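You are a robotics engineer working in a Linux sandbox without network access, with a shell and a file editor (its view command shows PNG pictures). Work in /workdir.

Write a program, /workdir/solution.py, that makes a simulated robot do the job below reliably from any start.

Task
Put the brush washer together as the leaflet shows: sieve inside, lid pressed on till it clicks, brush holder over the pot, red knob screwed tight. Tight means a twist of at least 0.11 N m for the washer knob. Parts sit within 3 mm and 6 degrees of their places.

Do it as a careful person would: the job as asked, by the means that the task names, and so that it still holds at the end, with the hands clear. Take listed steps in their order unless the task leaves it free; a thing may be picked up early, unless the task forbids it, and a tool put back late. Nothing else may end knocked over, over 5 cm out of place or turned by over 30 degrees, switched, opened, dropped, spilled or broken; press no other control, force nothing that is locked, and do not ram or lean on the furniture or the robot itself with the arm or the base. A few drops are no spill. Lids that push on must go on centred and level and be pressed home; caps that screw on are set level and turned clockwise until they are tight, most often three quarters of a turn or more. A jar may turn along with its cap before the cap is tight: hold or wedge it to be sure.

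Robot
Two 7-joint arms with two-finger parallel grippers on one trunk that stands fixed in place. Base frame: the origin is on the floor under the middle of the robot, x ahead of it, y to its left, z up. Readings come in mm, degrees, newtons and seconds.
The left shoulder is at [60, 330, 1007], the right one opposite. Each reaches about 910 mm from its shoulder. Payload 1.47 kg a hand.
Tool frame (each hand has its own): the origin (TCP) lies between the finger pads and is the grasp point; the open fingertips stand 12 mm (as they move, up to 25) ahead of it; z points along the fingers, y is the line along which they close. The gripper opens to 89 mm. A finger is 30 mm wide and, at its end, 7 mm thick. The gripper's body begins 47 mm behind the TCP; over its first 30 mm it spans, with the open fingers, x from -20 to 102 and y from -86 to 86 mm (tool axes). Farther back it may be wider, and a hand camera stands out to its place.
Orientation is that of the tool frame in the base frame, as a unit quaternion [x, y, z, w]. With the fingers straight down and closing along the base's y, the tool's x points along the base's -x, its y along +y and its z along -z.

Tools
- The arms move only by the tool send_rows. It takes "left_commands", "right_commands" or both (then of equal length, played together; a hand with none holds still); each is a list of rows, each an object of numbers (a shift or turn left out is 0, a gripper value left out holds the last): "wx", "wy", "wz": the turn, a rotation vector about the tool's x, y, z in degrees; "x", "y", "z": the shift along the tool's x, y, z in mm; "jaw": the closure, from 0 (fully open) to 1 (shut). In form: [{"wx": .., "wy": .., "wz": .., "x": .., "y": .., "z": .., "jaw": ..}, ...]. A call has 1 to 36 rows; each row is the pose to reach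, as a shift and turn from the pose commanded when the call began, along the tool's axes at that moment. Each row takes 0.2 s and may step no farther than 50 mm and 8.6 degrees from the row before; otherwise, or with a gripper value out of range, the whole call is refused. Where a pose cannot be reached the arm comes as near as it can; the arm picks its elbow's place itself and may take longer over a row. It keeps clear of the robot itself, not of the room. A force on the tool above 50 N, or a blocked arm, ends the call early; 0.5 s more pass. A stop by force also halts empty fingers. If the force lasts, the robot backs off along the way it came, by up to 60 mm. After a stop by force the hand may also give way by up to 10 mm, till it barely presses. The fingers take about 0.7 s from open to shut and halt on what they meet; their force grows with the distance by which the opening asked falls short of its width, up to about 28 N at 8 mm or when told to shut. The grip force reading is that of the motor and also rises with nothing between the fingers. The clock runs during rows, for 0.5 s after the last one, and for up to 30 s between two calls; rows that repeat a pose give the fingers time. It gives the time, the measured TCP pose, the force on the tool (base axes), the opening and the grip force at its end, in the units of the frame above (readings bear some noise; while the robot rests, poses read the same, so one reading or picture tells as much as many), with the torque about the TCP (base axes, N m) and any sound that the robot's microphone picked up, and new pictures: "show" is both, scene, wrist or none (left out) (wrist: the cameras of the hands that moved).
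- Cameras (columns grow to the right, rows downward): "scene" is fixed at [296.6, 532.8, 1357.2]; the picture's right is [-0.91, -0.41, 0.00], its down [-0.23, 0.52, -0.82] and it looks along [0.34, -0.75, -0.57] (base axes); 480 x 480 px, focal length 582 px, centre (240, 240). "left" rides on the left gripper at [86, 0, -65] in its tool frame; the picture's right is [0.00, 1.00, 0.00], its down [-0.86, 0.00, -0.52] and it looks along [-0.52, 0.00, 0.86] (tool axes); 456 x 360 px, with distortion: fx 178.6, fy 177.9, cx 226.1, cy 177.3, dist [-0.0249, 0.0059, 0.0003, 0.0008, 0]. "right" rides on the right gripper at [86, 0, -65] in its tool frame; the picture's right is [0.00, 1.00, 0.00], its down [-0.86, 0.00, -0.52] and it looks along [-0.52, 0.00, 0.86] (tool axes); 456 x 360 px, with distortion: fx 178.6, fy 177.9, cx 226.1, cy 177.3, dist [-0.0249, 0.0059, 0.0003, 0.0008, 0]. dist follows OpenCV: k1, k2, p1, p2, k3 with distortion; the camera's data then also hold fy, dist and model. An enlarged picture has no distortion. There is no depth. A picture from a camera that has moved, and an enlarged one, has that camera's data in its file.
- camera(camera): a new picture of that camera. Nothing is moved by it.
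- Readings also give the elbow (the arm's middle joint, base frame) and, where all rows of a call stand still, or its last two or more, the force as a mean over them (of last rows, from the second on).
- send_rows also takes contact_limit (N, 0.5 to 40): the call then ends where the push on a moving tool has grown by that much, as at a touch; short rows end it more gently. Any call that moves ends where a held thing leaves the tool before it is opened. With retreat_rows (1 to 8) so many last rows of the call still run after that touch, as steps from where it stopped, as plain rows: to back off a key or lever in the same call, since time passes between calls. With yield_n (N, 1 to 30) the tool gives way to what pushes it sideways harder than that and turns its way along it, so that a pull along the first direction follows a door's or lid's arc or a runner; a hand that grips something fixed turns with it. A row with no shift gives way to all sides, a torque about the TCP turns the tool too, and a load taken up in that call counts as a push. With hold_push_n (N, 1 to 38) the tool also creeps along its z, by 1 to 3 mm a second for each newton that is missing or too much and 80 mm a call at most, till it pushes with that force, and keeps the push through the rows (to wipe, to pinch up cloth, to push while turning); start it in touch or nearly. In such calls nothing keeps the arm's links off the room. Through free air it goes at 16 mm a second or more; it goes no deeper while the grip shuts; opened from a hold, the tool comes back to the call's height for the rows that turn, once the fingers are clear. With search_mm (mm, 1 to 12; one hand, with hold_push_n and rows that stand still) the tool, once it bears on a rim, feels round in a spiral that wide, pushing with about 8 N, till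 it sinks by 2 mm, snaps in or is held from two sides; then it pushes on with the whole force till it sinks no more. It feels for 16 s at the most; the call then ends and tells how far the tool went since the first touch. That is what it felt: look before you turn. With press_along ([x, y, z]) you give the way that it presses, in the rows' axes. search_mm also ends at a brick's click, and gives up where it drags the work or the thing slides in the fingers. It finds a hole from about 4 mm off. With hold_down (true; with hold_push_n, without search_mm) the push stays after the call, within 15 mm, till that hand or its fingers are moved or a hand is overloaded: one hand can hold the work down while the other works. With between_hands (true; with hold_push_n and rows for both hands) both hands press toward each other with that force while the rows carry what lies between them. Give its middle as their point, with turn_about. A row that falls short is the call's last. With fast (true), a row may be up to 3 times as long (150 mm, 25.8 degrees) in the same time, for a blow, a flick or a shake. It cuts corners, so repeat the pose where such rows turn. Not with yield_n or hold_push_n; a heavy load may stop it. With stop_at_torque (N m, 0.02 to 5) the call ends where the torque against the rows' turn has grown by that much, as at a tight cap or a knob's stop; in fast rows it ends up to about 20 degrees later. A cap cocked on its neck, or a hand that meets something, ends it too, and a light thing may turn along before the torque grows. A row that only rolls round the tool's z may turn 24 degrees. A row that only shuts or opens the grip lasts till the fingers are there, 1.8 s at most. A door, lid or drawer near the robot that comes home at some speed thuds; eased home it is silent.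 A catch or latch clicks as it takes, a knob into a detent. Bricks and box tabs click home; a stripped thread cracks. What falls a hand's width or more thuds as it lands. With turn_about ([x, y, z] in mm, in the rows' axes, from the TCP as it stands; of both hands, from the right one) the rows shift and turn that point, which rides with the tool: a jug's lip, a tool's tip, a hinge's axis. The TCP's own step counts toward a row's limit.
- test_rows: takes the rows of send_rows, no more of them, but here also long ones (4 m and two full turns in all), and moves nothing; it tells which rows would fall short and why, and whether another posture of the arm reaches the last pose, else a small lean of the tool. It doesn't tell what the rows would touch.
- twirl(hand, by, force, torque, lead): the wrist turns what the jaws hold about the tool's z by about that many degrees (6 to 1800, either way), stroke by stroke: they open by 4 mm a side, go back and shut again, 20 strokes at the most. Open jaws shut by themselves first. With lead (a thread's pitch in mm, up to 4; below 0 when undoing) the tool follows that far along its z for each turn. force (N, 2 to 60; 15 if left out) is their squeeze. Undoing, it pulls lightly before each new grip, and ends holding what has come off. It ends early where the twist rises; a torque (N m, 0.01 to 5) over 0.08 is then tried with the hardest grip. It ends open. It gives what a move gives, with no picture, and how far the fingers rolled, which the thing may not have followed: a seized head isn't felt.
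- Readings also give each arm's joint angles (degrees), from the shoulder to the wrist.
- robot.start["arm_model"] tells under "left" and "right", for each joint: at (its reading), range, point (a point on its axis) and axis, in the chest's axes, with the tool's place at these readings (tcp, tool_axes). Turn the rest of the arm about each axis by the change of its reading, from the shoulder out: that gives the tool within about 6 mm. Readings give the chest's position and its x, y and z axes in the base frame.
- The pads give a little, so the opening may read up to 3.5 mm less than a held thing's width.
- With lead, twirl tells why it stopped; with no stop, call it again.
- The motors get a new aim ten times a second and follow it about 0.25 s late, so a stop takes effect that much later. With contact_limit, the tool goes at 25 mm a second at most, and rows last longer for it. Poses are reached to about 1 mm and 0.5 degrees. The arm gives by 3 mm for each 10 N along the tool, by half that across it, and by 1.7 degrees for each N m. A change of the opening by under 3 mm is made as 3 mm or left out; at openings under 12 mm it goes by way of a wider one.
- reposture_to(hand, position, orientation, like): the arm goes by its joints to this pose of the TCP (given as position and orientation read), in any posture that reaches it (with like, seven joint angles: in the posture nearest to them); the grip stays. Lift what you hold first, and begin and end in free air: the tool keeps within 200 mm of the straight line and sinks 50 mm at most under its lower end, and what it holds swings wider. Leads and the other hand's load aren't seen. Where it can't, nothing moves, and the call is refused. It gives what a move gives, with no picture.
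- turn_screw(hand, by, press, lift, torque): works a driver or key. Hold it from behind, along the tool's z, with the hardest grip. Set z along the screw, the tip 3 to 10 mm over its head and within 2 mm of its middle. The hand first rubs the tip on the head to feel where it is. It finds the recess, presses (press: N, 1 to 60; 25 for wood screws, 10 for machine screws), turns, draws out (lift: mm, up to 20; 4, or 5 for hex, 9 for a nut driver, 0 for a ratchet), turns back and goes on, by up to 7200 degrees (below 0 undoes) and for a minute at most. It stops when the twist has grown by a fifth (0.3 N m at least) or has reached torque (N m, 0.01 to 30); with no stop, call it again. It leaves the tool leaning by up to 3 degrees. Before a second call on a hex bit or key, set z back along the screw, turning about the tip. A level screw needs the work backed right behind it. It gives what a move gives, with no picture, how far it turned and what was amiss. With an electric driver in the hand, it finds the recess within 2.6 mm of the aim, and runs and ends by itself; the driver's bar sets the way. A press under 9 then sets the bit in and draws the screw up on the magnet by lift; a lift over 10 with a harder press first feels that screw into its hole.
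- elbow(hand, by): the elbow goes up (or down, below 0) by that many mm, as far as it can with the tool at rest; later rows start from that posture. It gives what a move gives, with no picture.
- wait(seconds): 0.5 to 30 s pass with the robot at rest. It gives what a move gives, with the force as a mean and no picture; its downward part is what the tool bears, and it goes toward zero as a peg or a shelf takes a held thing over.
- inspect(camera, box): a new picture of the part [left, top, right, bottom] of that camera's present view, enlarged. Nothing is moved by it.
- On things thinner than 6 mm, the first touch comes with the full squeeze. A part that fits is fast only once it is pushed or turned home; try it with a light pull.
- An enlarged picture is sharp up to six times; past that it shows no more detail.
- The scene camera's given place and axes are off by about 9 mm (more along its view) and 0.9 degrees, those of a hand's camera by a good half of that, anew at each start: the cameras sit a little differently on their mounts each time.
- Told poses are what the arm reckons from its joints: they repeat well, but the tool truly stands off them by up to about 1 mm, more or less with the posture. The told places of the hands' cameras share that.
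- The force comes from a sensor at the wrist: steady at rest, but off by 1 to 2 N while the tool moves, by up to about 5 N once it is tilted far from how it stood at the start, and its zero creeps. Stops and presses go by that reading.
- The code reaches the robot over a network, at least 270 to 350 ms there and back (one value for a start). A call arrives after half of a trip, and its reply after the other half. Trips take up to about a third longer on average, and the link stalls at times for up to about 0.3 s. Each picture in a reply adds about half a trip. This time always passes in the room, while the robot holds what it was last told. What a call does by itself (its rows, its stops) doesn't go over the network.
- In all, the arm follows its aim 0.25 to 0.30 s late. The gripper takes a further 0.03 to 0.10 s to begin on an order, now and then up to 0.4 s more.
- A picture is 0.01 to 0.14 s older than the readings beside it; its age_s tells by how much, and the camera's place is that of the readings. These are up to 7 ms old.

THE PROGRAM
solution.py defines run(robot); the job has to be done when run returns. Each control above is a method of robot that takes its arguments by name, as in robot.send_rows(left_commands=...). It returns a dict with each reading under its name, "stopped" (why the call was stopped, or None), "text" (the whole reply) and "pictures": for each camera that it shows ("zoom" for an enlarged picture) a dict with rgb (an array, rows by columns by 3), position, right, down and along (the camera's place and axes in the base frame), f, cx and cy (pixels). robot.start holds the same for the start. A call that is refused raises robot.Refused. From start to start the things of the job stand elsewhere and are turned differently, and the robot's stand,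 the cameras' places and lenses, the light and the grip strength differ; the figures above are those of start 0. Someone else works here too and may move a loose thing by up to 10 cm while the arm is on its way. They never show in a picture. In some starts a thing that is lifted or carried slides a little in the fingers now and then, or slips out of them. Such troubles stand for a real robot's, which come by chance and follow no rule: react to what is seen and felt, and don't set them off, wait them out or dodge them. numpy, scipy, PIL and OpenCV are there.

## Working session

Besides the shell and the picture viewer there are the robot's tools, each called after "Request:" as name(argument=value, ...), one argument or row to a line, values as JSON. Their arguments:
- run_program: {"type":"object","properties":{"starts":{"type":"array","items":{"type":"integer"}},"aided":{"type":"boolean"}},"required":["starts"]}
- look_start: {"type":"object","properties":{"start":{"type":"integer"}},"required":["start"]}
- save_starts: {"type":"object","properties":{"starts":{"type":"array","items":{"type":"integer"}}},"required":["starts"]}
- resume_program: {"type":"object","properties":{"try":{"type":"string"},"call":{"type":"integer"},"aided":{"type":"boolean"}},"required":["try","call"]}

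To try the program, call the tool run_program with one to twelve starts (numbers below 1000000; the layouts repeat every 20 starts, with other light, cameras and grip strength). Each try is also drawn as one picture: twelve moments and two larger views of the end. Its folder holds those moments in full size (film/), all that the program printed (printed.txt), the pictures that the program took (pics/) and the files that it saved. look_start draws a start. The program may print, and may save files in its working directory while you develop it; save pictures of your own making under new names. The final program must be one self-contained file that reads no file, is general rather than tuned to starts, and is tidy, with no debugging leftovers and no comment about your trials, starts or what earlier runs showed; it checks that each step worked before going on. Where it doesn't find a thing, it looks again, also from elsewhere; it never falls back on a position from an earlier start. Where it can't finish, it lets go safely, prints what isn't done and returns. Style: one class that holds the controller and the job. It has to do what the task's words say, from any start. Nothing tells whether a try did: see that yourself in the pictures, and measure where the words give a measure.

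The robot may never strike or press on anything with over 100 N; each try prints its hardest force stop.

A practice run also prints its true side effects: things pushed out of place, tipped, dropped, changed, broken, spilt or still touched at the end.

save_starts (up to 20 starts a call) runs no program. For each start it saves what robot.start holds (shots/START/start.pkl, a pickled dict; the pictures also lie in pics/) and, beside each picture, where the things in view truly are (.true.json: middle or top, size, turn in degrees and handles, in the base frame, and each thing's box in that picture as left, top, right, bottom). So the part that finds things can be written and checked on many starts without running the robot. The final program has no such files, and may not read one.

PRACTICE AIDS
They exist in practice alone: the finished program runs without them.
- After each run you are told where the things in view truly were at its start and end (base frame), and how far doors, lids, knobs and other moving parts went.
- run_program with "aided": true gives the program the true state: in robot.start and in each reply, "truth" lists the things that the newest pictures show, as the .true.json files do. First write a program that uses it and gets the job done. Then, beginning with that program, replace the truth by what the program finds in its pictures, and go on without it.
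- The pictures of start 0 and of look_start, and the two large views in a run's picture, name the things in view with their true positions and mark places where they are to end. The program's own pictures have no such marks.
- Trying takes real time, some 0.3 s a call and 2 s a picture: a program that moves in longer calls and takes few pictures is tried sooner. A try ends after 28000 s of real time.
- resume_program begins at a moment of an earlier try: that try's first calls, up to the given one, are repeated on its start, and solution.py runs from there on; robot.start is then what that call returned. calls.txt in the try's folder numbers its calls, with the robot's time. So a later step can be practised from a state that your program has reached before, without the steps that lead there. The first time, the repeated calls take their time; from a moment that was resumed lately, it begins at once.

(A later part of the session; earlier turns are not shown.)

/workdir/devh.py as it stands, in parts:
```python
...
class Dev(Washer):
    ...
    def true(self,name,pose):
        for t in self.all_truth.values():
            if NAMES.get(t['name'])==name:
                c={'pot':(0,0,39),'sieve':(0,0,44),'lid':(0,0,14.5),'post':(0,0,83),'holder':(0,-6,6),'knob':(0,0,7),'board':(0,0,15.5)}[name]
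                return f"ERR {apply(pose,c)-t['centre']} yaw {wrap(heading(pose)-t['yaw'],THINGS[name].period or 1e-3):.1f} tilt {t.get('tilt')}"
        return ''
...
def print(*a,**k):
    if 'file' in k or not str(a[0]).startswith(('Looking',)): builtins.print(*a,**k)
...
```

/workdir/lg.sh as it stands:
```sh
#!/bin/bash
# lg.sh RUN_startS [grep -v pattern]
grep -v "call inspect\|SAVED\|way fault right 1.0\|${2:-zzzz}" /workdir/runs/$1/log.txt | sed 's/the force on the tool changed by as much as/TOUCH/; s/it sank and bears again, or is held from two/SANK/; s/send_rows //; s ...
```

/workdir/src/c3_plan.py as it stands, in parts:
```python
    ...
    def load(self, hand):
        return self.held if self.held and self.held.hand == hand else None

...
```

```bash
cd /workdir && W=190 ./lg.sh 045_start166 zzzz | awk -F'[][ ]' '$2>=150 && $2<=182' | head -30; echo; W=190 ./lg.sh 045_start169 zzzz | awk -F'[][ ]' '$2>=175 && $2<=232' | head -50
```

```text
[151 t287] measure knob f33 score 0.00 n0 516.3,-254.5,916.0 y-166.6 l0.0 moved [0. 0. 0. 0. 0. 0.] ERR [ -87.66 -214.49 160. ] yaw -0.0 tilt 0
[151 t287] recognise knob f34 score 0.98 rank 0.94 601.9,-39.4,755.1 y3.0 l0.2 ERR [-2.13 0.6 -0.88] yaw -0.0 tilt 0 4s
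[151 t287] plan knob right cost 3 take 601.9,-39.5,783.5 y153.0 l179.8 put 516.3,-254.5,937.5 y133.4 l180.0 0.1s
[155 t293] measure knob f35 score 0.77 n223 601.8,-39.0,755.3 y3.2 l3.9 moved [-0.1 0.3 -0.7 2.8 2.4 0.1] ERR [-1.94 0.59 -0.72] yaw -0.0 tilt 0
[155 t293] pin knob f36 score 0.68 n222 602.2,-39.5,755.7 y3.1 l0.1 moved [ 0.1 -0.1 -0.3 0.1 0.1 -0. ] ERR [-1.8 0.47 -0.3 ] yaw 0.0 tilt 0
[155 t293] plan knob right cost 3 take 602.9,-40.5,784.0 y138.1 l176.1 put 516.3,-254.5,937.5 y133.4 l180.0 0.1s
[161 t303] held f37 score 0.74 n108 moved [-0.8 -0.1 1.7 0.1 0.1 0. ] ERR [-2.18 0.1 -2.67] yaw 0.0 tilt 0
[166 t309] held f38 score 0.75 n321 moved [-0.7 -0. 0.5 -0.1 -0.7 -0. ] ERR [-0.53 0.16 -1.73] yaw 0.0 tilt 4
[166 t309] pin post f39 score 0.84 n154 517.4,-253.4,757.9 y-76.3 l0.9 moved [-0.3 2.7 0. 0.1 0.8 0.7] ERR [-1.31 1.69 -0.07] yaw 0.7 tilt 1
[170 t317] call right TOUCH F [0.0, -0.2, -0.2] at 519.1,-252.5,952.0 y133.6 l179.2 gap 25.6 h 11.6
[172 t322] call right TOUCH F [-0.1, 0.1, 0.5] at 518.5,-251.3,949.0 y133.5 l179.1 gap 25.2 h 8.6
[172 t322] INSERT knob True h 8.7 [-0.84 1.13 8.73 -0. 0.16 -0.02]
[173 t323] call right {'heard': 'thud'} F [0.0, 0.1, 0.0] at 518.4,-251.2,949.0 y133.6 l179.2 gap 50.0
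[178 t328] pin pot f40 score 0.82 n448 570.4,-240.6,749.9 y-166.5 l0.0 moved [ 1.4 1.3 -0.1 0. 0. 0.1] ERR [-1.62 2.4 -0.13] yaw 0.5 tilt 0
[178 t328] pin knob f41 score 0.17 n221 518.0,-249.1,916.3 y-46.5 l1.4 moved [ 0.3 4.1 0.3 1.1 0.8 -0. ] ERR [ 55.12 -143.21 163.34] yaw 0.0 tilt 30
[178 t328] ASSEMBLY knob False [4.15 6.35 1.37]
[178 t328] YAWS knob post 0 holder 0 knob -86 off [-1.8 0.5 -7. ] seen 0.2
[178 t328] SETBACK the knob does not sit right joints [6.1, -2.6, 3.2, 112.1, 1.2, 70.4, -124.5] [2.7, -33.3, -21.1, 129.5, -11.4, 82.2, -133.9]

[175 t353] call left the held thing left the tool; the commanded F [-0.9, 0.8, -0.3] at 506.1,91.7,812.7 y-30.1 l148.0 gap 0.0 h -108.7
[187 t367] recognise knob f38 score 0.74 rank 0.73 493.5,116.9,768.6 y51.4 l85.0 ERR [0.89 0.35 0.24] yaw 0.0 tilt 90 5s
[187 t367] survey board 490.5,122.8,750.0 y-87.8 l0.0 | pot 468.2,-167.7,750.0 y94.1 l0.0 | sieve 469.2,-182.5,758.0 y-70.9 l0.8 | lid 469.4,-184.1,818.1 y-70.9 l0.2 | post 464.2,-113.4,758.
[192 t386] measure knob f39 score 0.00 n0 464.3,-113.8,916.0 y94.1 l0.0 moved [0. 0. 0. 0. 0. 0.] ERR [ -33.7 -234.79 154. ] yaw -0.0 tilt 90
[192 t386] recognise knob f40 score 0.81 rank 0.78 493.3,116.3,768.7 y-140.4 l89.9 ERR [ 0.7 -0.31 -0.26] yaw -0.0 tilt 90 3s
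[192 t386] plan knob left cost 96 take 503.9,124.9,786.1 y-141.0 l140.1 put 463.1,-96.5,923.8 y94.1 l130.0 3.4s
[196 t394] measure knob f41 score 0.83 n295 493.5,116.2,767.5 y128.6 l90.0 moved [ 0.2 -0.1 -1.3 -0.9 -0.6 0.1] ERR [ 0.94 -0.38 -1.51] yaw 0.0 tilt 90
[196 t394] pin knob f42 score 0.82 n296 493.3,116.1,768.6 y-141.1 l90.0 moved [-0.2 -0.1 -0.2 0. -0. -0.1] ERR [ 0.75 -0.47 -0.43] yaw -0.0 tilt 90
[196 t394] plan knob left cost 96 take 504.0,124.8,786.1 y-141.0 l140.0 put 463.1,-96.5,923.8 y94.1 l130.0 2.2s
[202 t406] held f43 score 0.73 n134 moved [-1.4 -0.2 2. 0. 0.9 0.1] ERR [-0.51 0.19 -3.13] yaw -0.0 tilt 90
[208 t418] held f44 score 0.81 n191 moved [-2.1 -0.1 1.3 -0. -0.5 0. ] ERR [-0.22 -6.16 1.07] yaw -0.0 tilt 1
[208 t418] pin post f45 score 0.78 n114 465.6,-116.6,758.6 y3.2 l0.7 moved [ 1.5 -3.2 0. 0.5 -0.6 -0.8] ERR [-0.01 -1.38 0.59] yaw -0.8 tilt 1
[212 t426] call left TOUCH F [0.1, -1.0, 0.0] at 463.4,-95.7,938.4 y94.1 l129.6 gap 25.6 h 15.6
[214 t430] call left TOUCH F [0.2, -0.7, -0.2] at 463.3,-94.0,938.3 y94.3 l129.2 gap 25.6 h 15.7
[216 t433] call left TOUCH F [0.0, -1.2, -0.1] at 463.1,-97.3,938.6 y94.2 l129.6 gap 25.6 h 15.8
[218 t437] call left TOUCH F [0.0, -1.3, -0.2] at 463.1,-92.3,938.6 y94.4 l129.9 gap 25.6 h 15.7
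[220 t441] call left TOUCH F [0.0, -0.9, 0.1] at 463.6,-99.1,938.3 y94.1 l129.4 gap 25.6 h 15.6
[222 t445] call left TOUCH F [0.2, -0.8, 0.1] at 462.8,-90.5,933.3 y94.4 l129.7 gap 25.6 h 10.5
[222 t445] INSERT knob True h 9.9 [-0.21 5.24 9.91 0.12 -0.03 0.17]
[223 t447] call left {'heard': 'thud'} F [0.3, -1.1, -0.5] at 462.8,-90.5,933.3 y94.4 l129.7 gap 50.4
[228 t452] pin pot f46 score 0.89 n474 468.3,-172.0,750.3 y93.8 l0.1 moved [ 0.2 -4.2 0.3 0.1 -0. -0.3] ERR [-0.67 -3.01 0.28] yaw -0.2 tilt 0
[228 t452] pin knob f47 score 0.61 n205 464.0,-113.2,912.7 y94.0 l12.6 moved [-0.7 4.7 -3.3 12.6 -0.2 0. ] ERR [ 9.96 -378.77 156.51] yaw -0.0 tilt 0
[228 t452] ASSEMBLY knob True [ 4.8 2.68 12.62]
[228 t452] YAWS knob post 0 holder 0 knob 89 off [-1.1 -2.2 -7. ] seen 0.0
[232 t457] pin knob f48 score 0.18 n227 466.2,-114.4,912.7 y94.0 l13.0 moved [ 2.2 -1.1 0. 0.3 0.2 0. ] ERR [ 12.22 -379.94 156.54] yaw 0.0 tilt 0
[232 t457] SETBACK the knob is not where it was joints [-22.2, -30.8, -2.6, 130.1, -1.6, 80.5, -144.3] [47.6, 24.8, -1.5, 81.0, 0.7, 74.3, 121.1]
```

```bash
cd /workdir && sed -n '/^def track/,/^def /p' src/p5_search.py; cat src/c1_arm.py; for d in runs/03[5-9]_* runs/04*; do awk -v d=$(basename $d) '/plan knob/{k=1} /INSERT knob/{k=0} k&&/push/{print d, $0}' $d/log.txt 2>/dev/null | sed 's/  */ /g' | cut -c1-60,150-260; done | head
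```

```text
def track(name, form, views, pose, pads, askew, handicap):
    """Fits a gripped part that lay at pose, and may have slid along z or swung about the pads.

    The search widens only as far as it has to, and a new pose must win by the handicap. askew
    tells that the part may also have rolled between the fingers.
    """
    overlap = max(pads.reach - apply(pose, form.cloud)[:, 2].min(), 1)
    slack = [0.8, 0.4, 2, 4 if askew else 0.5, 2.5, 0.5, 0.04 if name == "lid" else 1e-4]

    def guesses(sideways, step, tilts):
        moves = product(sideways, np.arange(0, overlap, step), (0, -9, 9) if askew else [0], tilts)
        return [shift(x, 0, z) @ pads.pose @ turn(roll, tilt) @ inv(pads.pose) @ pose
                for x, z, roll, tilt in moves]

    def ranked(starts, views, slack, blurs):
        """Fits from all of these starts, the best first."""
        trials = [fit(views, form, start, slack, blurs, pivot=apply(inv(start), pads.pose[:3, 3]))
                  for start in starts]
        for trial in trials:
            change = np.linalg.norm(apply(trial.pose - pose, form.cloud), axis=1).max()
            trial.score *= trial.seen / (trial.seen + 10)
            trial.rank = trial.score * (marked(name, trial) if name == "post" else 1)
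            trial.rank -= handicap * min(change / 6, 1) + 0.001 * change
        return sorted(trials, key=lambda trial: -trial.rank)

    def better(best, starts):
        return max(best, ranked(starts, views, slack, BLURS[2:])[0], key=lambda trial: trial.rank)

    best = ranked([pose], views, slack, BLURS[4:])[0]
    if best.rank < 0.78:
        best = better(best, guesses([0], 4, [0]))
    if best.rank < 0.72:
        best = better(best, guesses([0], 4, (-5, 5, -10, 10)))
    if best.rank < 0.5:
        starts = guesses(range(-14, 15, 7), 6, range(-24, 25, 6))
        rough = ranked(starts, views[:1], [4, *slack[1:]], BLURS[1:4])
        best = better(best, [trial.pose for trial in rough[:8]])
    return best

    # ---- arms ----

    def call(self, control, **arguments):
        """Uses one of the robot's controls and keeps its readings."""
        try:
            reply = getattr(self.robot, control)(**arguments)
        except self.robot.Refused as refusal:
            raise Setback(f"{control} was refused: {refusal}") from refusal
        self.readings.update(reply)
        if self.held and self.held.name == "lid" and "snap" in str(reply.get("heard")):
            self.clicked = True
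        return reply

    def tool(self, hand):
        pose = shift(*self.readings[hand + "_position"])
        pose[:3, :3] = Rotation.from_quat(self.readings[hand + "_orientation"]).as_matrix()
        return pose

    def gap(self, hand):
        return self.readings[hand + "_finger_gap"]

    def joints(self, hand):
        return self.readings[hand + "_joint angles"]

    def wind(self, hand):
        """How far the wrist is rolled."""
        return self.joints(hand)[6]

    def hand_body(self, hand):
        return hand_shape(round(self.gap(hand))), self.tool(hand)

    def forward(self, hand, joints):
        """Tool positions, tool axes and Jacobians for rows of joint angles."""
        arm = self.start["arm_model"][hand]
        axes, origin = np.tile(self.chest[:3, :3], (len(joints), 1, 1)), self.chest[:3, 3]
        pivots, spins = [], []
        for point, axis, angles in zip(arm["point"], arm["axis"], (joints - arm["at"]).T):
            pivots.append(axes @ point + origin)
            spins.append(axes @ axis)
            axes = axes @ Rotation.from_rotvec(np.outer(angles, axis), degrees=True).as_matrix()
            origin = pivots[-1] - axes @ point
        places = axes @ arm["tcp"] + origin
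        pivots, spins = np.stack(pivots, 1), np.stack(spins, 1)
        sweeps = np.radians(np.cross(spins, places[:, None] - pivots))
        jacobians = np.concatenate([sweeps, 4 * spins], axis=2).transpose(0, 2, 1)
        return places, axes @ np.transpose(arm["tool_axes"]), jacobians

    def postures(self, hand, poses):
        """Elbow-up joint angles for tool poses, and the degrees left to the nearest limit."""
        poses = np.reshape(poses, (-1, 4, 4))
        joints = np.tile([0.0, -5, 0, 105, 0, 75, 0], (len(poses), 1))
        first = self.start["arm_model"][hand]
        rays = poses[:, :3, 3] - 200 * poses[:, :3, 2] - apply(self.chest, first["point"][0])
        joints[:, 0] = np.degrees(np.arctan2(rays[:, 1], rays[:, 0])) * first["axis"][0][2]
        axes = self.forward(hand, joints)[1]
        roll = axes.transpose(0, 2, 1) @ poses[:, :3, :3]
        joints[:, 6] = self.roll_sense(hand) * np.degrees(
            np.arctan2(roll[:, 1, 0] - roll[:, 0, 1], roll[:, 0, 0] + roll[:, 1, 1]))
        for count in range(30):
            places, axes, jacobians = self.forward(hand, joints)
            twists = Rotation.from_matrix(poses[:, :3, :3] @ axes.transpose(0, 2, 1))
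            errors = np.c_[poses[:, :3, 3] - places, 4 * twists.as_rotvec(degrees=True)]
            drift = -joints * [0, 0, 0.3 if count < 22 else 0, 0, 0, 0, 0]
            squares = jacobians @ jacobians.transpose(0, 2, 1) + 0.05 * np.eye(6)
            wanted = errors[..., None] - jacobians @ drift[..., None]
            steps = (jacobians.transpose(0, 2, 1) @ np.linalg.solve(squares, wanted))[..., 0]
            steps += drift
            joints += steps * np.minimum(1, 20 / (np.abs(steps).max(1, keepdims=True) + 1e-9))
        joints[:, 6] = wrap(joints[:, 6])
        low, high = np.array(first["range"], float).T
        low[3], low[6], high[6] = STRAIGHTEST_ELBOW, -WIDEST_ROLL, WIDEST_ROLL
        spare = np.minimum(joints - low, high - joints).min(1)
        return joints, np.where(np.linalg.norm(errors, axis=1) < 1, spare, -100.0)

    def roll_sense(self, hand):
        arm = self.start["arm_model"][hand]
        return np.sign(np.dot(arm["axis"][6], arm["tool_axes"][2]))

    def path(self, hand, start, goal, wind=None):
        """Poses along a straight line, rolling the way round that the wrist allows."""
        tip = swing(start[:3, 2], goal[:3, 2])
        roll = heading(inv(turn(*tip) @ start) @ goal)
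        if wind is not None:
            needed = self.roll_sense(hand) * (self.postures(hand, goal)[0][0, 6] - wind)
            roll += 360 * round((needed - roll) / 360)
        way = goal[:3, 3] - start[:3, 3]
        count = max(np.linalg.norm(way) / ROW_MM, np.hypot(np.linalg.norm(tip), roll) / ROW_DEGREES)
        count = int(np.ceil(max(count, 1)))
        return [nudged(start, np.r_[way, tip] * part) @ turn(z=roll * part)
                for part in np.arange(1, count + 1) / count]

    def follow(self, hand, poses, gap=None, **limits):
        """Sends the tool through poses; gives the last reply."""
        for first in range(0, len(poses), 21):
            batch, rows = poses[first:first + 21], []
            for pose in batch:
                step = inv(self.tool(hand)) @ pose
                numbers = np.r_[step[:3, 3], rotvec(step)].tolist()
                rows.append(dict(zip(("x", "y", "z", "wx", "wy", "wz"), numbers)))
                if gap is not None:
                    rows[-1]["jaw"] = float(np.clip(1 - gap / 89, 0, 1))
            reply = self.call("send_rows", **{hand + "_commands": rows}, **limits)
            if reply["stopped"] or not self.near(hand, batch[-1], 8):
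                break
        return reply

    def move(self, hand, goal, **more):
        return self.follow(hand, self.path(hand, self.tool(hand), goal), **more)

    def creep(self, hand, goal, step, **limits):
        """A straight move in rows of so many mm."""
        start = self.tool(hand)
        way = offset(start, goal)
        count = int(np.ceil(max(np.linalg.norm(way[:3]) / step, 1)))
        poses = [nudged(start, way * k / count) for k in range(1, count + 1)]
        return self.follow(hand, poses, **limits)

    def open_to(self, hand, gap):
        return self.follow(hand, [self.tool(hand)], gap=gap)

    def press(self, hand, force, seconds, **more):
        """Pushes straight down with this force."""
        return self.follow(hand, [self.tool(hand)] * round(seconds / 0.2), hold_push_n=force,
                           press_along=(-self.tool(hand)[2, :3]).tolist(), **more)
042_start160 [142 t276] call send_rows right it sank and bea3, 1.4] at 691.2,-222.0,945.9 y2.6 l170.1 gap 25.2 h 3.4
```

```bash
cd /workdir && ls runs/045_start188 runs/045_start188/film | head -60; W=170 ./lg.sh 045_start188 zzzz | grep -n "post" | head -20
```

```text
runs/045_start188:
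calls.txt
d019_fit_post.pkl
d020_fit_post.pkl
d021_fit_post.pkl
d022_fit_post.pkl
d024_fit_post.pkl
d025_fit_post.pkl
d026_fit_post.pkl
d027_fit_post.pkl
d029_fit_post.pkl
d030_fit_post.pkl
d031_fit_post.pkl
d032_fit_post.pkl
d034_fit_post.pkl
d035_fit_post.pkl
d036_fit_post.pkl
d037_fit_post.pkl
d039_fit_post.pkl
d040_fit_post.pkl
d041_fit_post.pkl
d042_fit_post.pkl
d044_fit_post.pkl
d045_fit_post.pkl
d046_fit_post.pkl
d047_fit_post.pkl
d049_fit_post.pkl
d050_fit_post.pkl
d051_fit_post.pkl
d052_fit_post.pkl
f001_sieve.jpg
f002_sieve.jpg
f003_held.jpg
f004_held.jpg
f005_pot.jpg
f006_pot.jpg
f007_sieve.jpg
f008_lid.jpg
f009_lid.jpg
f010_held.jpg
f011_held.jpg
f012_pot.jpg
f013_pot.jpg
f014_lid.jpg
f015_post.jpg
f016_post.jpg
f017_held.jpg
f018_rec_post.jpg
f019_post.jpg
f020_post.jpg
f021_post.jpg
f022_post.jpg
f023_rec_post.jpg
f024_post.jpg
f025_post.jpg
f026_post.jpg
f027_post.jpg
f028_rec_post.jpg
f029_post.jpg
f030_post.jpg
1:[10 t7] survey board 529.0,138.3,750.0 y-96.1 l0.0 | pot 519.4,-184.6,750.0 y-179.3 l0.0 | post 579.6,233.6,756.0 y-94.2 l0.2 | sieve 567.8,146.5,758.5 y-0.0 l0.4 | lid 4
3:[11 t18] call reposture_to left F [0.0, 0.0, 0.0] at 449.6,180.2,1079.9 y-175.2 l179.9 gap 89.0
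4:[15 t28] call reposture_to right F [-0.6, 0.1, -0.2] at 502.2,138.2,908.2 y165.1 l170.1 gap 37.1
33:[70 t133] plan post left cost 3 take 579.6,234.0,884.2 y-94.2 l179.8 put 466.2,-184.9,886.2 y-179.2 l180.0 0.1s
34:[75 t144] measure post f15 score 0.90 n277 582.4,232.0,756.9 y-93.1 l0.8 moved [ 2.8 -1.6 1. -0.6 0. 1.1] ERR [ 0.36 -2.75 0.93] yaw 2.9 tilt 0
35:[75 t144] pin post f16 score 0.90 n277 582.6,232.5,756.0 y-92.9 l0.8 moved [ 0.2 -0.8 0.3 -0.8 0. 0.1] ERR [ 0.57 -2.32 -0.03] yaw 3.1 tilt 0
36:[75 t144] plan post left cost 1 take 582.6,234.3,884.2 y-92.9 l179.2 put 466.2,-184.9,886.2 y-179.2 l180.0 0.1s
39:[82 t160] SETBACK the post has slipped joints [6.0, -34.3, -23.3, 129.7, -13.1, 82.6, -132.1] [26.0, 28.5, 18.0, 89.3, -10.0, 63.5, -113.4]
41:[94 t174] recognise post f18 score 0.58 rank 0.32 395.1,165.7,786.5 y-57.5 l103.1 ERR [-26.82 432.46 761.71] yaw -17.5 tilt 90 14s
43:[99 t204] measure post f19 score 0.13 n30 575.4,239.1,756.0 y-96.2 l4.9 moved [-1.6 4.2 -0. -3.9 -3. -0.1] ERR [146.13 430.76 832.66] yaw 33.8 tilt 90
44:[99 t204] recognise post NONE 9s
45:[103 t217] measure post f20 score 0.00 n0 577.0,234.9,756.0 y-96.0 l0.0 moved [0. 0. 0. 0. 0. 0.] ERR [151.97 420.9 833. ] yaw 34.0 tilt 90
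46:[103 t217] recognise post NONE 7s
47:[107 t230] measure post f21 score 0.00 n0 577.0,234.9,756.0 y-96.0 l0.0 moved [0. 0. 0. 0. 0. 0.] ERR [151.97 420.9 833. ] yaw 34.0 tilt 90
48:[107 t230] recognise post NONE 5s
49:[111 t242] measure post f22 score 0.20 n183 466.2,-185.3,758.0 y180.0 l0.7 moved [-110.8 -420.2 2. 0.1 0.7 -84. ] ERR [ 41.77 -0.04 835.04] yaw 40.0 tilt 90
50:[111 t242] recognise post NONE 13s
51:[111 t242] SETBACK the post is not to be found joints [6.9, -34.0, -24.1, 129.2, -13.5, 83.1, -131.8] [37.8, 52.1, 17.8, 57.1, -14.7, 72.9, -66.7]
52:[120 t260] recognise post f23 score 0.61 rank 0.43 405.3,160.9,756.4 y157.2 l85.6 ERR [-24.5 429.5 756.82] yaw 17.2 tilt 90 21s
54:[125 t291] measure post f24 score 0.12 n17 579.9,233.3,756.0 y-96.0 l4.7 moved [ 0.5 -1.3 -0. 1. 4.6 0.1] ERR [161.56 417.9 832.71] yaw 34.0 tilt 90
```

```bash
cd /workdir && ls runs/045_start188 | grep -v "pkl\|jpg"; W=200 ./lg.sh 045_start188 zzzz | sed -n 36,41p; python3 - <<'E'
import json,glob
for s in (0,8):
    f=glob.glob(f'shots/{s}/pics/*scene*.true.json')
    if f:
        for t in json.load(open(f[0])): print(s,t['name'],t.get('centre') or t.get('top'),t.get('size'),t.get('yaw'))
E
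```

```text
calls.txt
film
film.png
log.txt
pics
printed.txt
solution.py
[75 t144] plan post left cost 1 take 582.6,234.3,884.2 y-92.9 l179.2 put 466.2,-184.9,886.2 y-179.2 l180.0 0.1s
[81 t156] held f17 score 0.86 n151 moved [-1. -0.1 -1.1 0.1 0.1 0. ] ERR [ 0.23 -0.69 0.38] yaw -0.9 tilt 0
[82 t160] call left the held thing left the tool; the commanded F [0.4, 0.0, 0.0] at 518.3,-55.6,910.7 y-159.9 l179.5 gap 0.0 h 25.5
[82 t160] SETBACK the post has slipped joints [6.0, -34.3, -23.3, 129.7, -13.1, 82.6, -132.1] [26.0, 28.5, 18.0, 89.3, -10.0, 63.5, -113.4]
[83 t161] call left {'heard': 'thud, thud'} F [0.1, 0.3, 0.2] at 518.1,-55.6,910.5 y-159.6 l179.4 gap 0.0 h 25.3
[94 t174] recognise post f18 score 0.58 rank 0.32 395.1,165.7,786.5 y-57.5 l103.1 ERR [-26.82 432.46 761.71] yaw -17.5 tilt 90 14sTraceback (most recent call last):
  File "<stdin>", line 5, in <module>
TypeError: string indices must be integers, not 'str'
```

View /workdir/start0/pics/000_scene.png

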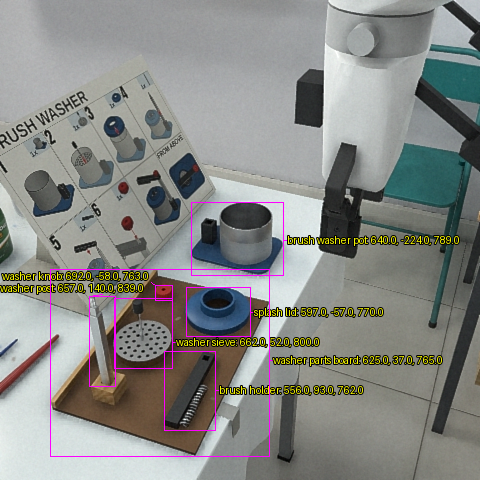

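```bash
cd /workdir && W=175 ./lg.sh 045_start199 "call \|survey" | awk -F'[][ ]' '$2>=75 && $2<=235' | head -70
```

```text
[77 t138] pin pot f12 score 0.96 n424 417.4,-177.4,750.1 y-179.5 l0.0 moved [ 0. -0. 0.1 -0. -0. -0.1] ERR [ 0.38 -0.4 0.11] yaw -0.5 tilt 0
[77 t138] pin lid f13 score 0.88 n482 433.7,-177.3,818.1 y0.5 l0.3 moved [ 0.3 0. 0.6 -0.1 -0.3 -0. ] ERR [ 0.68 -0.26 0.59] yaw 0.0 tilt 0
[77 t138] ASSEMBLY lid True [0.35 0.59 0.27]
[77 t138] plan post left cost 3 take 471.0,216.4,884.3 y-90.7 l179.6 put 363.3,-177.9,886.2 y-179.5 l180.0 0.1s
[81 t145] measure post f14 score 0.90 n277 471.0,217.4,755.7 y-87.6 l0.0 moved [ 0.3 1.9 -0.4 0.4 -0.1 3.2] ERR [ 0.04 1.39 -0.27] yaw 1.4 tilt 0
[81 t145] pin post f15 score 0.90 n277 471.0,217.5,755.7 y-87.4 l0.0 moved [ 0. 0.1 -0. 0. 0. 0.1] ERR [ 0.05 1.44 -0.3 ] yaw 1.6 tilt 0
[81 t145] plan post left cost 1 take 471.0,217.4,883.9 y-87.4 l180.0 put 363.3,-177.9,886.2 y-179.5 l180.0 0.1s
[90 t161] SETBACK the post has slipped joints [5.2, -34.2, -23.0, 129.9, -12.6, 82.3, -132.3] [33.4, -9.3, -17.0, 121.8, -3.0, 67.4, -69.7]
[98 t168] recognise post f16 score 0.51 rank 0.33 565.7,-164.1,755.8 y81.5 l90.0 ERR [ 91.9 -463.04 -83.16] yaw -11.5 tilt 0 20s
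[103 t202] measure post f17 score 0.00 n0 470.2,215.4,756.0 y-88.7 l0.0 moved [0. 0. 0. 0. 0. 0.] ERR [-0.81 -0.59 0. ] yaw -1.7 tilt 0
[103 t202] recognise post NONE 9s
[109 t221] measure post f18 score 0.93 n183 471.3,215.8,756.1 y-88.5 l0.3 moved [ 1.1 0.4 0.1 -0.2 -0.2 0.2] ERR [0.04 0.18 0.05] yaw -1.5 tilt 0
[109 t221] plan post left cost 2 take 470.9,216.4,884.3 y-88.5 l179.7 put 362.2,-178.3,886.2 y-179.2 l180.0 0.1s
[114 t228] measure post f19 score 0.17 n212 469.1,231.0,922.1 y-85.1 l171.0 moved [ -2.3 15.2 166.1 9.8 -177.3 14. ] ERR [29.29 8.19 1.14] yaw -1.1 tilt 6
[114 t228] pin post f20 score 0.25 n107 457.2,294.1,761.8 y166.2 l89.9 moved [-5.8 -7.2 -0. -0. -0.2 -0.1] ERR [ 23.25 1.16 -77.15] yaw -19.8 tilt 6
[114 t228] SETBACK the post is not where it was joints [8.0, -34.6, -25.2, 129.7, -13.9, 82.3, -131.6] [18.5, -7.3, -3.2, 128.0, -0.1, 58.9, -73.2]
[129 t264] measure post f21 score 0.90 n251 444.7,216.5,756.3 y-84.3 l5.9 moved [ 1.2 1.6 0.3 4.2 -4. -0.2] ERR [ 0.81 0.39 -0.1 ] yaw -0.3 tilt 6
[129 t264] recognise post NONE 6s
[133 t274] measure post f22 score 0.90 n87 445.0,216.4,756.2 y-84.7 l6.2 moved [ 1.5 1.5 0.2 4.3 -4.4 -0.6] ERR [ 0.56 0.23 -0.23] yaw -0.7 tilt 6
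[133 t274] recognise post NONE 9s
[137 t285] measure post f23 score 0.00 n0 443.4,214.9,756.0 y-84.3 l0.0 moved [0. 0. 0. 0. 0. 0.] ERR [5.45 4.92 0. ] yaw -0.3 tilt 6
[137 t285] recognise post NONE 7s
[141 t296] measure post f24 score 0.86 n14 442.7,215.3,756.0 y-84.3 l0.3 moved [-0.8 0.4 -0. -0.1 -0.3 -0.1] ERR [ 4.21 5.48 -0. ] yaw -0.3 tilt 6
[141 t296] recognise post NONE 10s
[141 t296] SETBACK the post is not to be found joints [-23.1, -30.7, -1.6, 129.7, -1.2, 81.0, -144.3] [23.1, 8.8, 5.5, 123.3, -1.0, 48.0, -90.6]
[155 t327] measure post f25 score 0.90 n175 443.3,216.0,755.7 y-81.6 l5.4 moved [ 0.4 2.4 -0.3 4. -3.6 2.6] ERR [ 0.22 0.06 -0.68] yaw 2.4 tilt 6
[155 t327] recognise post NONE 5s
[159 t337] measure post f26 score 0.87 n85 444.7,216.8,756.4 y-84.4 l6.1 moved [ 1.8 3.2 0.4 4.1 -4.5 -0.2] ERR [ 0.19 0.88 -0.11] yaw -0.4 tilt 6
[159 t337] recognise post NONE 5s
[163 t347] measure post f27 score 0.00 n0 442.9,213.6,756.0 y-84.4 l0.0 moved [0. 0. 0. 0. 0. 0.] ERR [4.88 3.61 0. ] yaw -0.4 tilt 6
[163 t347] recognise post NONE 6s
[167 t359] measure post f28 score 0.67 n15 441.9,214.1,756.0 y-84.5 l0.3 moved [-1. 0.5 -0. -0.1 -0.3 -0.1] ERR [ 3.47 4.36 -0. ] yaw -0.5 tilt 6
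[167 t359] recognise post NONE 7s
[167 t359] SETBACK the post is not to be found joints [-22.6, -30.4, -2.4, 129.6, -1.3, 81.0, -144.5] [26.0, 8.9, 2.6, 123.2, -0.1, 48.1, -91.6]
[181 t389] measure post f29 score 0.89 n249 444.8,216.2,756.1 y-84.1 l5.8 moved [ 0.6 1.1 0.1 4.1 -4.1 0.1] ERR [ 0.81 0.32 -0.29] yaw -0.1 tilt 6
[181 t389] recognise post NONE 5s
[185 t399] measure post f30 score 0.90 n84 444.8,216.2,756.3 y-84.5 l6.2 moved [ 0.6 1.1 0.3 4.3 -4.4 -0.3] ERR [ 0.31 0.08 -0.19] yaw -0.5 tilt 6
[185 t399] recognise post NONE 5s
[189 t411] measure post f31 score 0.00 n0 444.2,215.1,756.0 y-84.3 l0.0 moved [0. 0. 0. 0. 0. 0.] ERR [6.16 5.1 0. ] yaw -0.3 tilt 6
[189 t411] recognise post NONE 6s
[193 t422] measure post f32 score 0.79 n14 442.7,215.7,756.0 y-84.3 l0.4 moved [-1.4 0.6 -0. -0.1 -0.3 -0. ] ERR [ 4.24 5.89 -0. ] yaw -0.3 tilt 6
[193 t422] recognise post NONE 5s
[193 t422] SETBACK the post is not to be found joints [-23.0, -30.8, -1.8, 130.0, -1.2, 80.6, -144.5] [22.0, 8.6, 6.8, 123.4, -1.2, 48.2, -90.3]
[207 t453] measure post f33 score 0.88 n251 444.5,217.2,755.3 y-83.9 l5.9 moved [ 0.8 2.5 -0.7 4.3 -4. 0.2] ERR [ 0.71 1.02 -1.11] yaw 0.1 tilt 6
[207 t453] recognise post NONE 5s
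[211 t463] measure post f34 score 0.31 n149 444.3,213.7,755.6 y-82.6 l4.7 moved [ 0.7 -1. -0.4 3. 3.6 1.8] ERR [11.6 -0.46 -0.69] yaw 1.4 tilt 6
[211 t463] recognise post NONE 5s
[215 t474] measure post f35 score 0.00 n0 443.6,214.7,756.0 y-84.3 l0.0 moved [0. 0. 0. 0. 0. 0.] ERR [5.62 4.7 0. ] yaw -0.3 tilt 6
[215 t474] recognise post NONE 6s
[219 t485] measure post f36 score 0.80 n15 442.9,215.2,756.0 y-84.5 l0.4 moved [-0.7 0.5 -0. -0.2 -0.4 -0.1] ERR [ 4.37 5.41 -0. ] yaw -0.5 tilt 6
[219 t485] recognise post NONE 5s
[219 t485] SETBACK the post is not to be found joints [-21.9, -30.9, -2.9, 130.3, -1.1, 80.5, -144.2] [17.5, 8.6, 11.2, 123.7, -2.2, 47.8, -89.8]
[233 t516] measure post f37 score 0.83 n172 443.8,215.4,755.9 y-84.5 l5.2 moved [ 0.9 2.2 -0.1 3.7 -3.7 -0.2] ERR [ 0.48 0.11 -0.4 ] yaw -0.5 tilt 6
[233 t516] plan post left cost 3 take 435.6,207.2,884.0 y-84.5 l174.8 put 362.2,-177.7,886.2 y-179.4 l180.0 0.1s
```

```bash
cd /workdir && cat src/p4_parts.py | sed -n 1,135p; cat t_one.py; ls runs/045_start199/*.pkl | head -50 | xargs -n1 basename | tr '\n' ' '
```

```text
# ---- the hand and the things ----

@lru_cache(maxsize=None)
def hand_shape(gap):
    """The gripper, in its tool frame, at this opening."""
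    tip = fingertip(gap)
    body = [bar((-22, 40), (-64, 64), (-77, -47)),
            bar((-40, 40), (-62, 62), (-250, -77), corner=25),
            bar((70, 103), (-17, 17), (-88, -48)),
            bar((40, 100), (-10, 10), (-160, -88)),
            bar((-66, -40), (-25, 25), (-145, -80))]
    finger = [((-15, 16), (gap / 2, gap / 2 + 7), (tip - 18, tip)),
              ((-15, 16), (gap / 2, gap / 2 + 13), (tip - 46, tip - 16)),
              ((-18, 18), (gap / 2 + 4, gap / 2 + 26), (tip - 58, tip - 34)),
              ((-18, 18), (20, gap / 2 + 42), (-77, tip - 52))]
    return shape(*body, *(bar(x, np.sort(side * np.array(y)), z)
                          for side in (1, -1) for x, y, z in finger))


def fingertip(gap):
    """How far the fingertips stand ahead of the TCP; the fingers swing on 55 mm links."""
    return np.sqrt(55 ** 2 - (gap / 2 - 8.5) ** 2) - 29.7


def open_fingers():
    """The outline of the wide open fingers that the hand's own camera sees."""
    lines = [((-14.11, 44.39, -22), 2, 29), ((-9, 44.42, 10.28), 0, 19),
             ((15.73, 46.6, 9.77), 1, 3.6), ((16.28, 51.33, -3), 2, 11),
             ((8.28, 58.31, -22), 2, 13)]
    form = shape(disc(1, (-60, -59), edges=""))
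    for start, axis, length in lines:
        way = np.eye(3)[axis]
        line = start + np.linspace(0, length, max(4, int(length)))[:, None] * way
        form.points = np.vstack([form.points, line, line * (1, -1, 1)])
        form.ways = np.vstack([form.ways, np.tile(way, (2 * len(line), 1))])
    return form


def thing(prisms, period, colours, falls=()):
    """A thing in its own frame, standing on z = 0.

    Edges in capitals show only once it has tipped over. period is the turn about z after which it
    looks the same (0 if round), colours has points where it shows a colour, and falls has the
    rotation vectors by which it may have tipped.
    """
    form = shape(*prisms)
    tipped = shape(*(changed(prism, edges=prism.edges.lower()) for prism in prisms))
    return Record(form=form, tipped=tipped, period=period, colours=colours,
                  middle=(form.low + form.high) / 2,
                  falls=[lying(form, turn(*fall)) for fall in falls])


def pitches(*angles):
    return [(0, angle, 0) for angle in angles]


POT_AXIS, SOCKET_AXIS, HOLDER_HOLE = -16.0, 54.1, 50.55

THINGS = {
    "board": thing(
        [bar((-145, 145), (-100, 100), (0, 6), edges="t"),
         bar((-145, 145), (93.2, 100), (6, 17.8), edges="t"),
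         bar((-116, -84), (24.2, 56), (6, 31), edges="ts")],
        360, {"brown": [(x, y, 6) for x in (-135, -45, 45, 135) for y in (-90, -5, 80)]}),
    "pot": thing(
        [bar((-72, 72), (-54, 54), (2.9, 7.4), corner=20.7, edges="tb"),
         disc(44.86, (7.4, 78), x=POT_AXIS, edges="ts"),
         disc(43.14, (10, 78), x=POT_AXIS, hollow=True, edges="t"),
         square(21.65, (7.4, 47.85), x=SOCKET_AXIS, edges="ts"),
         square(12.8, (8, 47.85), x=SOCKET_AXIS, hollow=True, edges="t")],
        360, {"blue": [(x, side * y, 7) for side in (1, -1)
                       for x, y in ((62, 36), (45, 44), (25, 45), (-58, 42))],
              "dark": ring(6, 48, 3, SOCKET_AXIS)}),
    "sieve": thing(
        [disc(40.4, (0, 15.75), edges="tBS"), disc(2, (15.75, 70.5), edges="s"),
         disc(6.76, (70.5, 87.1))],
        0, {"grey": ring(27, 16, 6), "dark": ring(2, 82, 3)},
        pitches(12, 25, 40, 55, 75, 90, 102, 114)),
    "lid": thing(
        [disc(49.05, (0, 11.5), edges="tsB"), disc(26.04, (12.05, 29)),
         disc(22.85, (0, 29), hollow=True, edges="t"), disc(45.5, (0, 9), hollow=True, edges="B")],
        0, {"blue": ring(40, 12, 12)},
        pitches(12, 25, 40, 55, 150, 165, 180)),
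    "post": thing(
        [square(11.55, (0.3, 139.5), corner=0.3),
         square(7.6, (139.5, 150.6), corner=0.2, edges="ts"),
         disc(2.97, (150.6, 165.3), edges="s"), disc(2, (165.3, 166), edges="t")],
        90, {"grey": [(0, 0, z) for z in range(8, 150, 14)]},
        pitches(62, 72, 82, 90, 98, 108, 118)),
    "holder": thing(
        [bar((-61.5, 61.5), (-8.8, 8.8), (0, 11.8), edges="tsB"),
         square(9.35, (0, 11.8), x=HOLDER_HOLE, hollow=True, edges="tB"),
         bar((-58, 11), (-21, -8.8), (0, 11.5), edges="")],
        360, {"dark": [(x, 0, 6) for x in range(-55, 56, 10)]},
        [*pitches(-28, -14, 14, 28, 152, 166, 180, 194, 208), (-90, 0, 0)]),
    "knob": thing(
        [disc(13.2, (5, 13), edges="s"), disc(12.8, (4.6, 14), edges="t"),
         disc(12.9, (4.6, 5.6), edges="b"), disc(8.2, (0, 4.6), edges="BS"),
         disc(3.2, (0, 14), hollow=True, edges="t"), disc(4.3, (0, 3), hollow=True, edges="B")],
        0, {"red": ring(7, 9), "not red": ring(26, 9, 6)},
        pitches(25, 50, 90, 150, 180)),
}

# The small features that tell one end of a bar from the other, and their weight in a match.
COILS = [bar((x, x + 0.1), (-19, -11), (7, 8), edges="t") for x in range(-53, 8, 6)]
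SHAFT, *STUD = THINGS["post"].form.prisms
MARKS = {
    "holder": [(shape(*COILS), 0.3)],
    "post": [(shape(changed(SHAFT, corner=0.0, edges="t"), *STUD), 0.5),
             (shape(changed(SHAFT, corner=0.0, edges="b")), 0.2)],
}


def marked(name, found, others=()):
    """A factor that is 1 where a fit also explains the thing's marks."""
    factor = 1.0
    for marks, weight in MARKS.get(name, []):
        score = fit(found.views, marks, found.pose, [0.01] * 6, [1], others).score
        factor *= 1 - weight * (1 - score)
    return factor


def form_of(name, pose):
    return THINGS[name].form if lean(pose) < 45 else THINGS[name].tipped


def middle(name, pose):
    return apply(pose, THINGS[name].middle)
import sys; sys.argv=[sys.argv[0],'none','0']+sys.argv[1:]
src=open('t_load.py').read().split("name=sys.argv[1]")[0]; exec(src)
NAMES={'sieve':(0,0,44),'lid':(0,0,14.5),'post':(0,0,83),'holder':(0,-6,6),'knob':(0,0,7)}
for f in sys.argv[3:]:
    d=pickle.load(open(f,'rb')); d['views']=[revive(v) for v in d['views']]
    m=M(d,m.held.pose if "m" in dir() and len(sys.argv)==5 else d["guess"]); m.held.width={'holder':18,'post':12}.get(d['name'],m.g); m.g+=0.2; t=time.time()
    r,b=m.check_load(d['views'][1:]); P=m.load_pose()
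    print(f[5:],m.g,f'{b.score:.2f}',offset(d['guess'],m.held.pose),'lean %.1f'%lean(P),d['truth'][0]['tilt'],apply(P,NAMES[d['name']])-d['truth'][0]['centre'],f'{time.time()-t:.0f}s')
d006_fit_sieve.pkl d017_fit_post.pkl d018_fit_post.pkl d019_fit_post.pkl d020_fit_post.pkl d021_fit_post.pkl d022_fit_post.pkl d023_fit_post.pkl d024_fit_post.pkl d025_fit_post.pkl d026_fit_post.pkl d027_fit_post.pkl d028_fit_post.pkl d029_fit_post.pkl d030_fit_post.pkl d031_fit_post.pkl d032_fit_post.pkl d033_fit_post.pkl d034_fit_post.pkl d035_fit_post.pkl d036_fit_post.pkl d037_fit_post.pkl d038_fit_post.pkl d039_fit_post.pkl d040_held_post.pkl d041_held_post.pkl d044_fit_post.pkl d049_fit_post.pkl d054_held_knob.pkl d056_fit_post.pkl rec098_post.pkl rec103_post.pkl rec129_post.pkl rec133_post.pkl rec137_post.pkl rec141_post.pkl rec155_post.pkl rec159_post.pkl rec163_post.pkl rec167_post.pkl rec181_post.pkl rec185_post.pkl rec189_post.pkl rec193_post.pkl rec207_post.pkl rec211_post.pkl rec215_post.pkl rec219_post.pkl state_before_holder.pkl state_before_knob.pkl 
```

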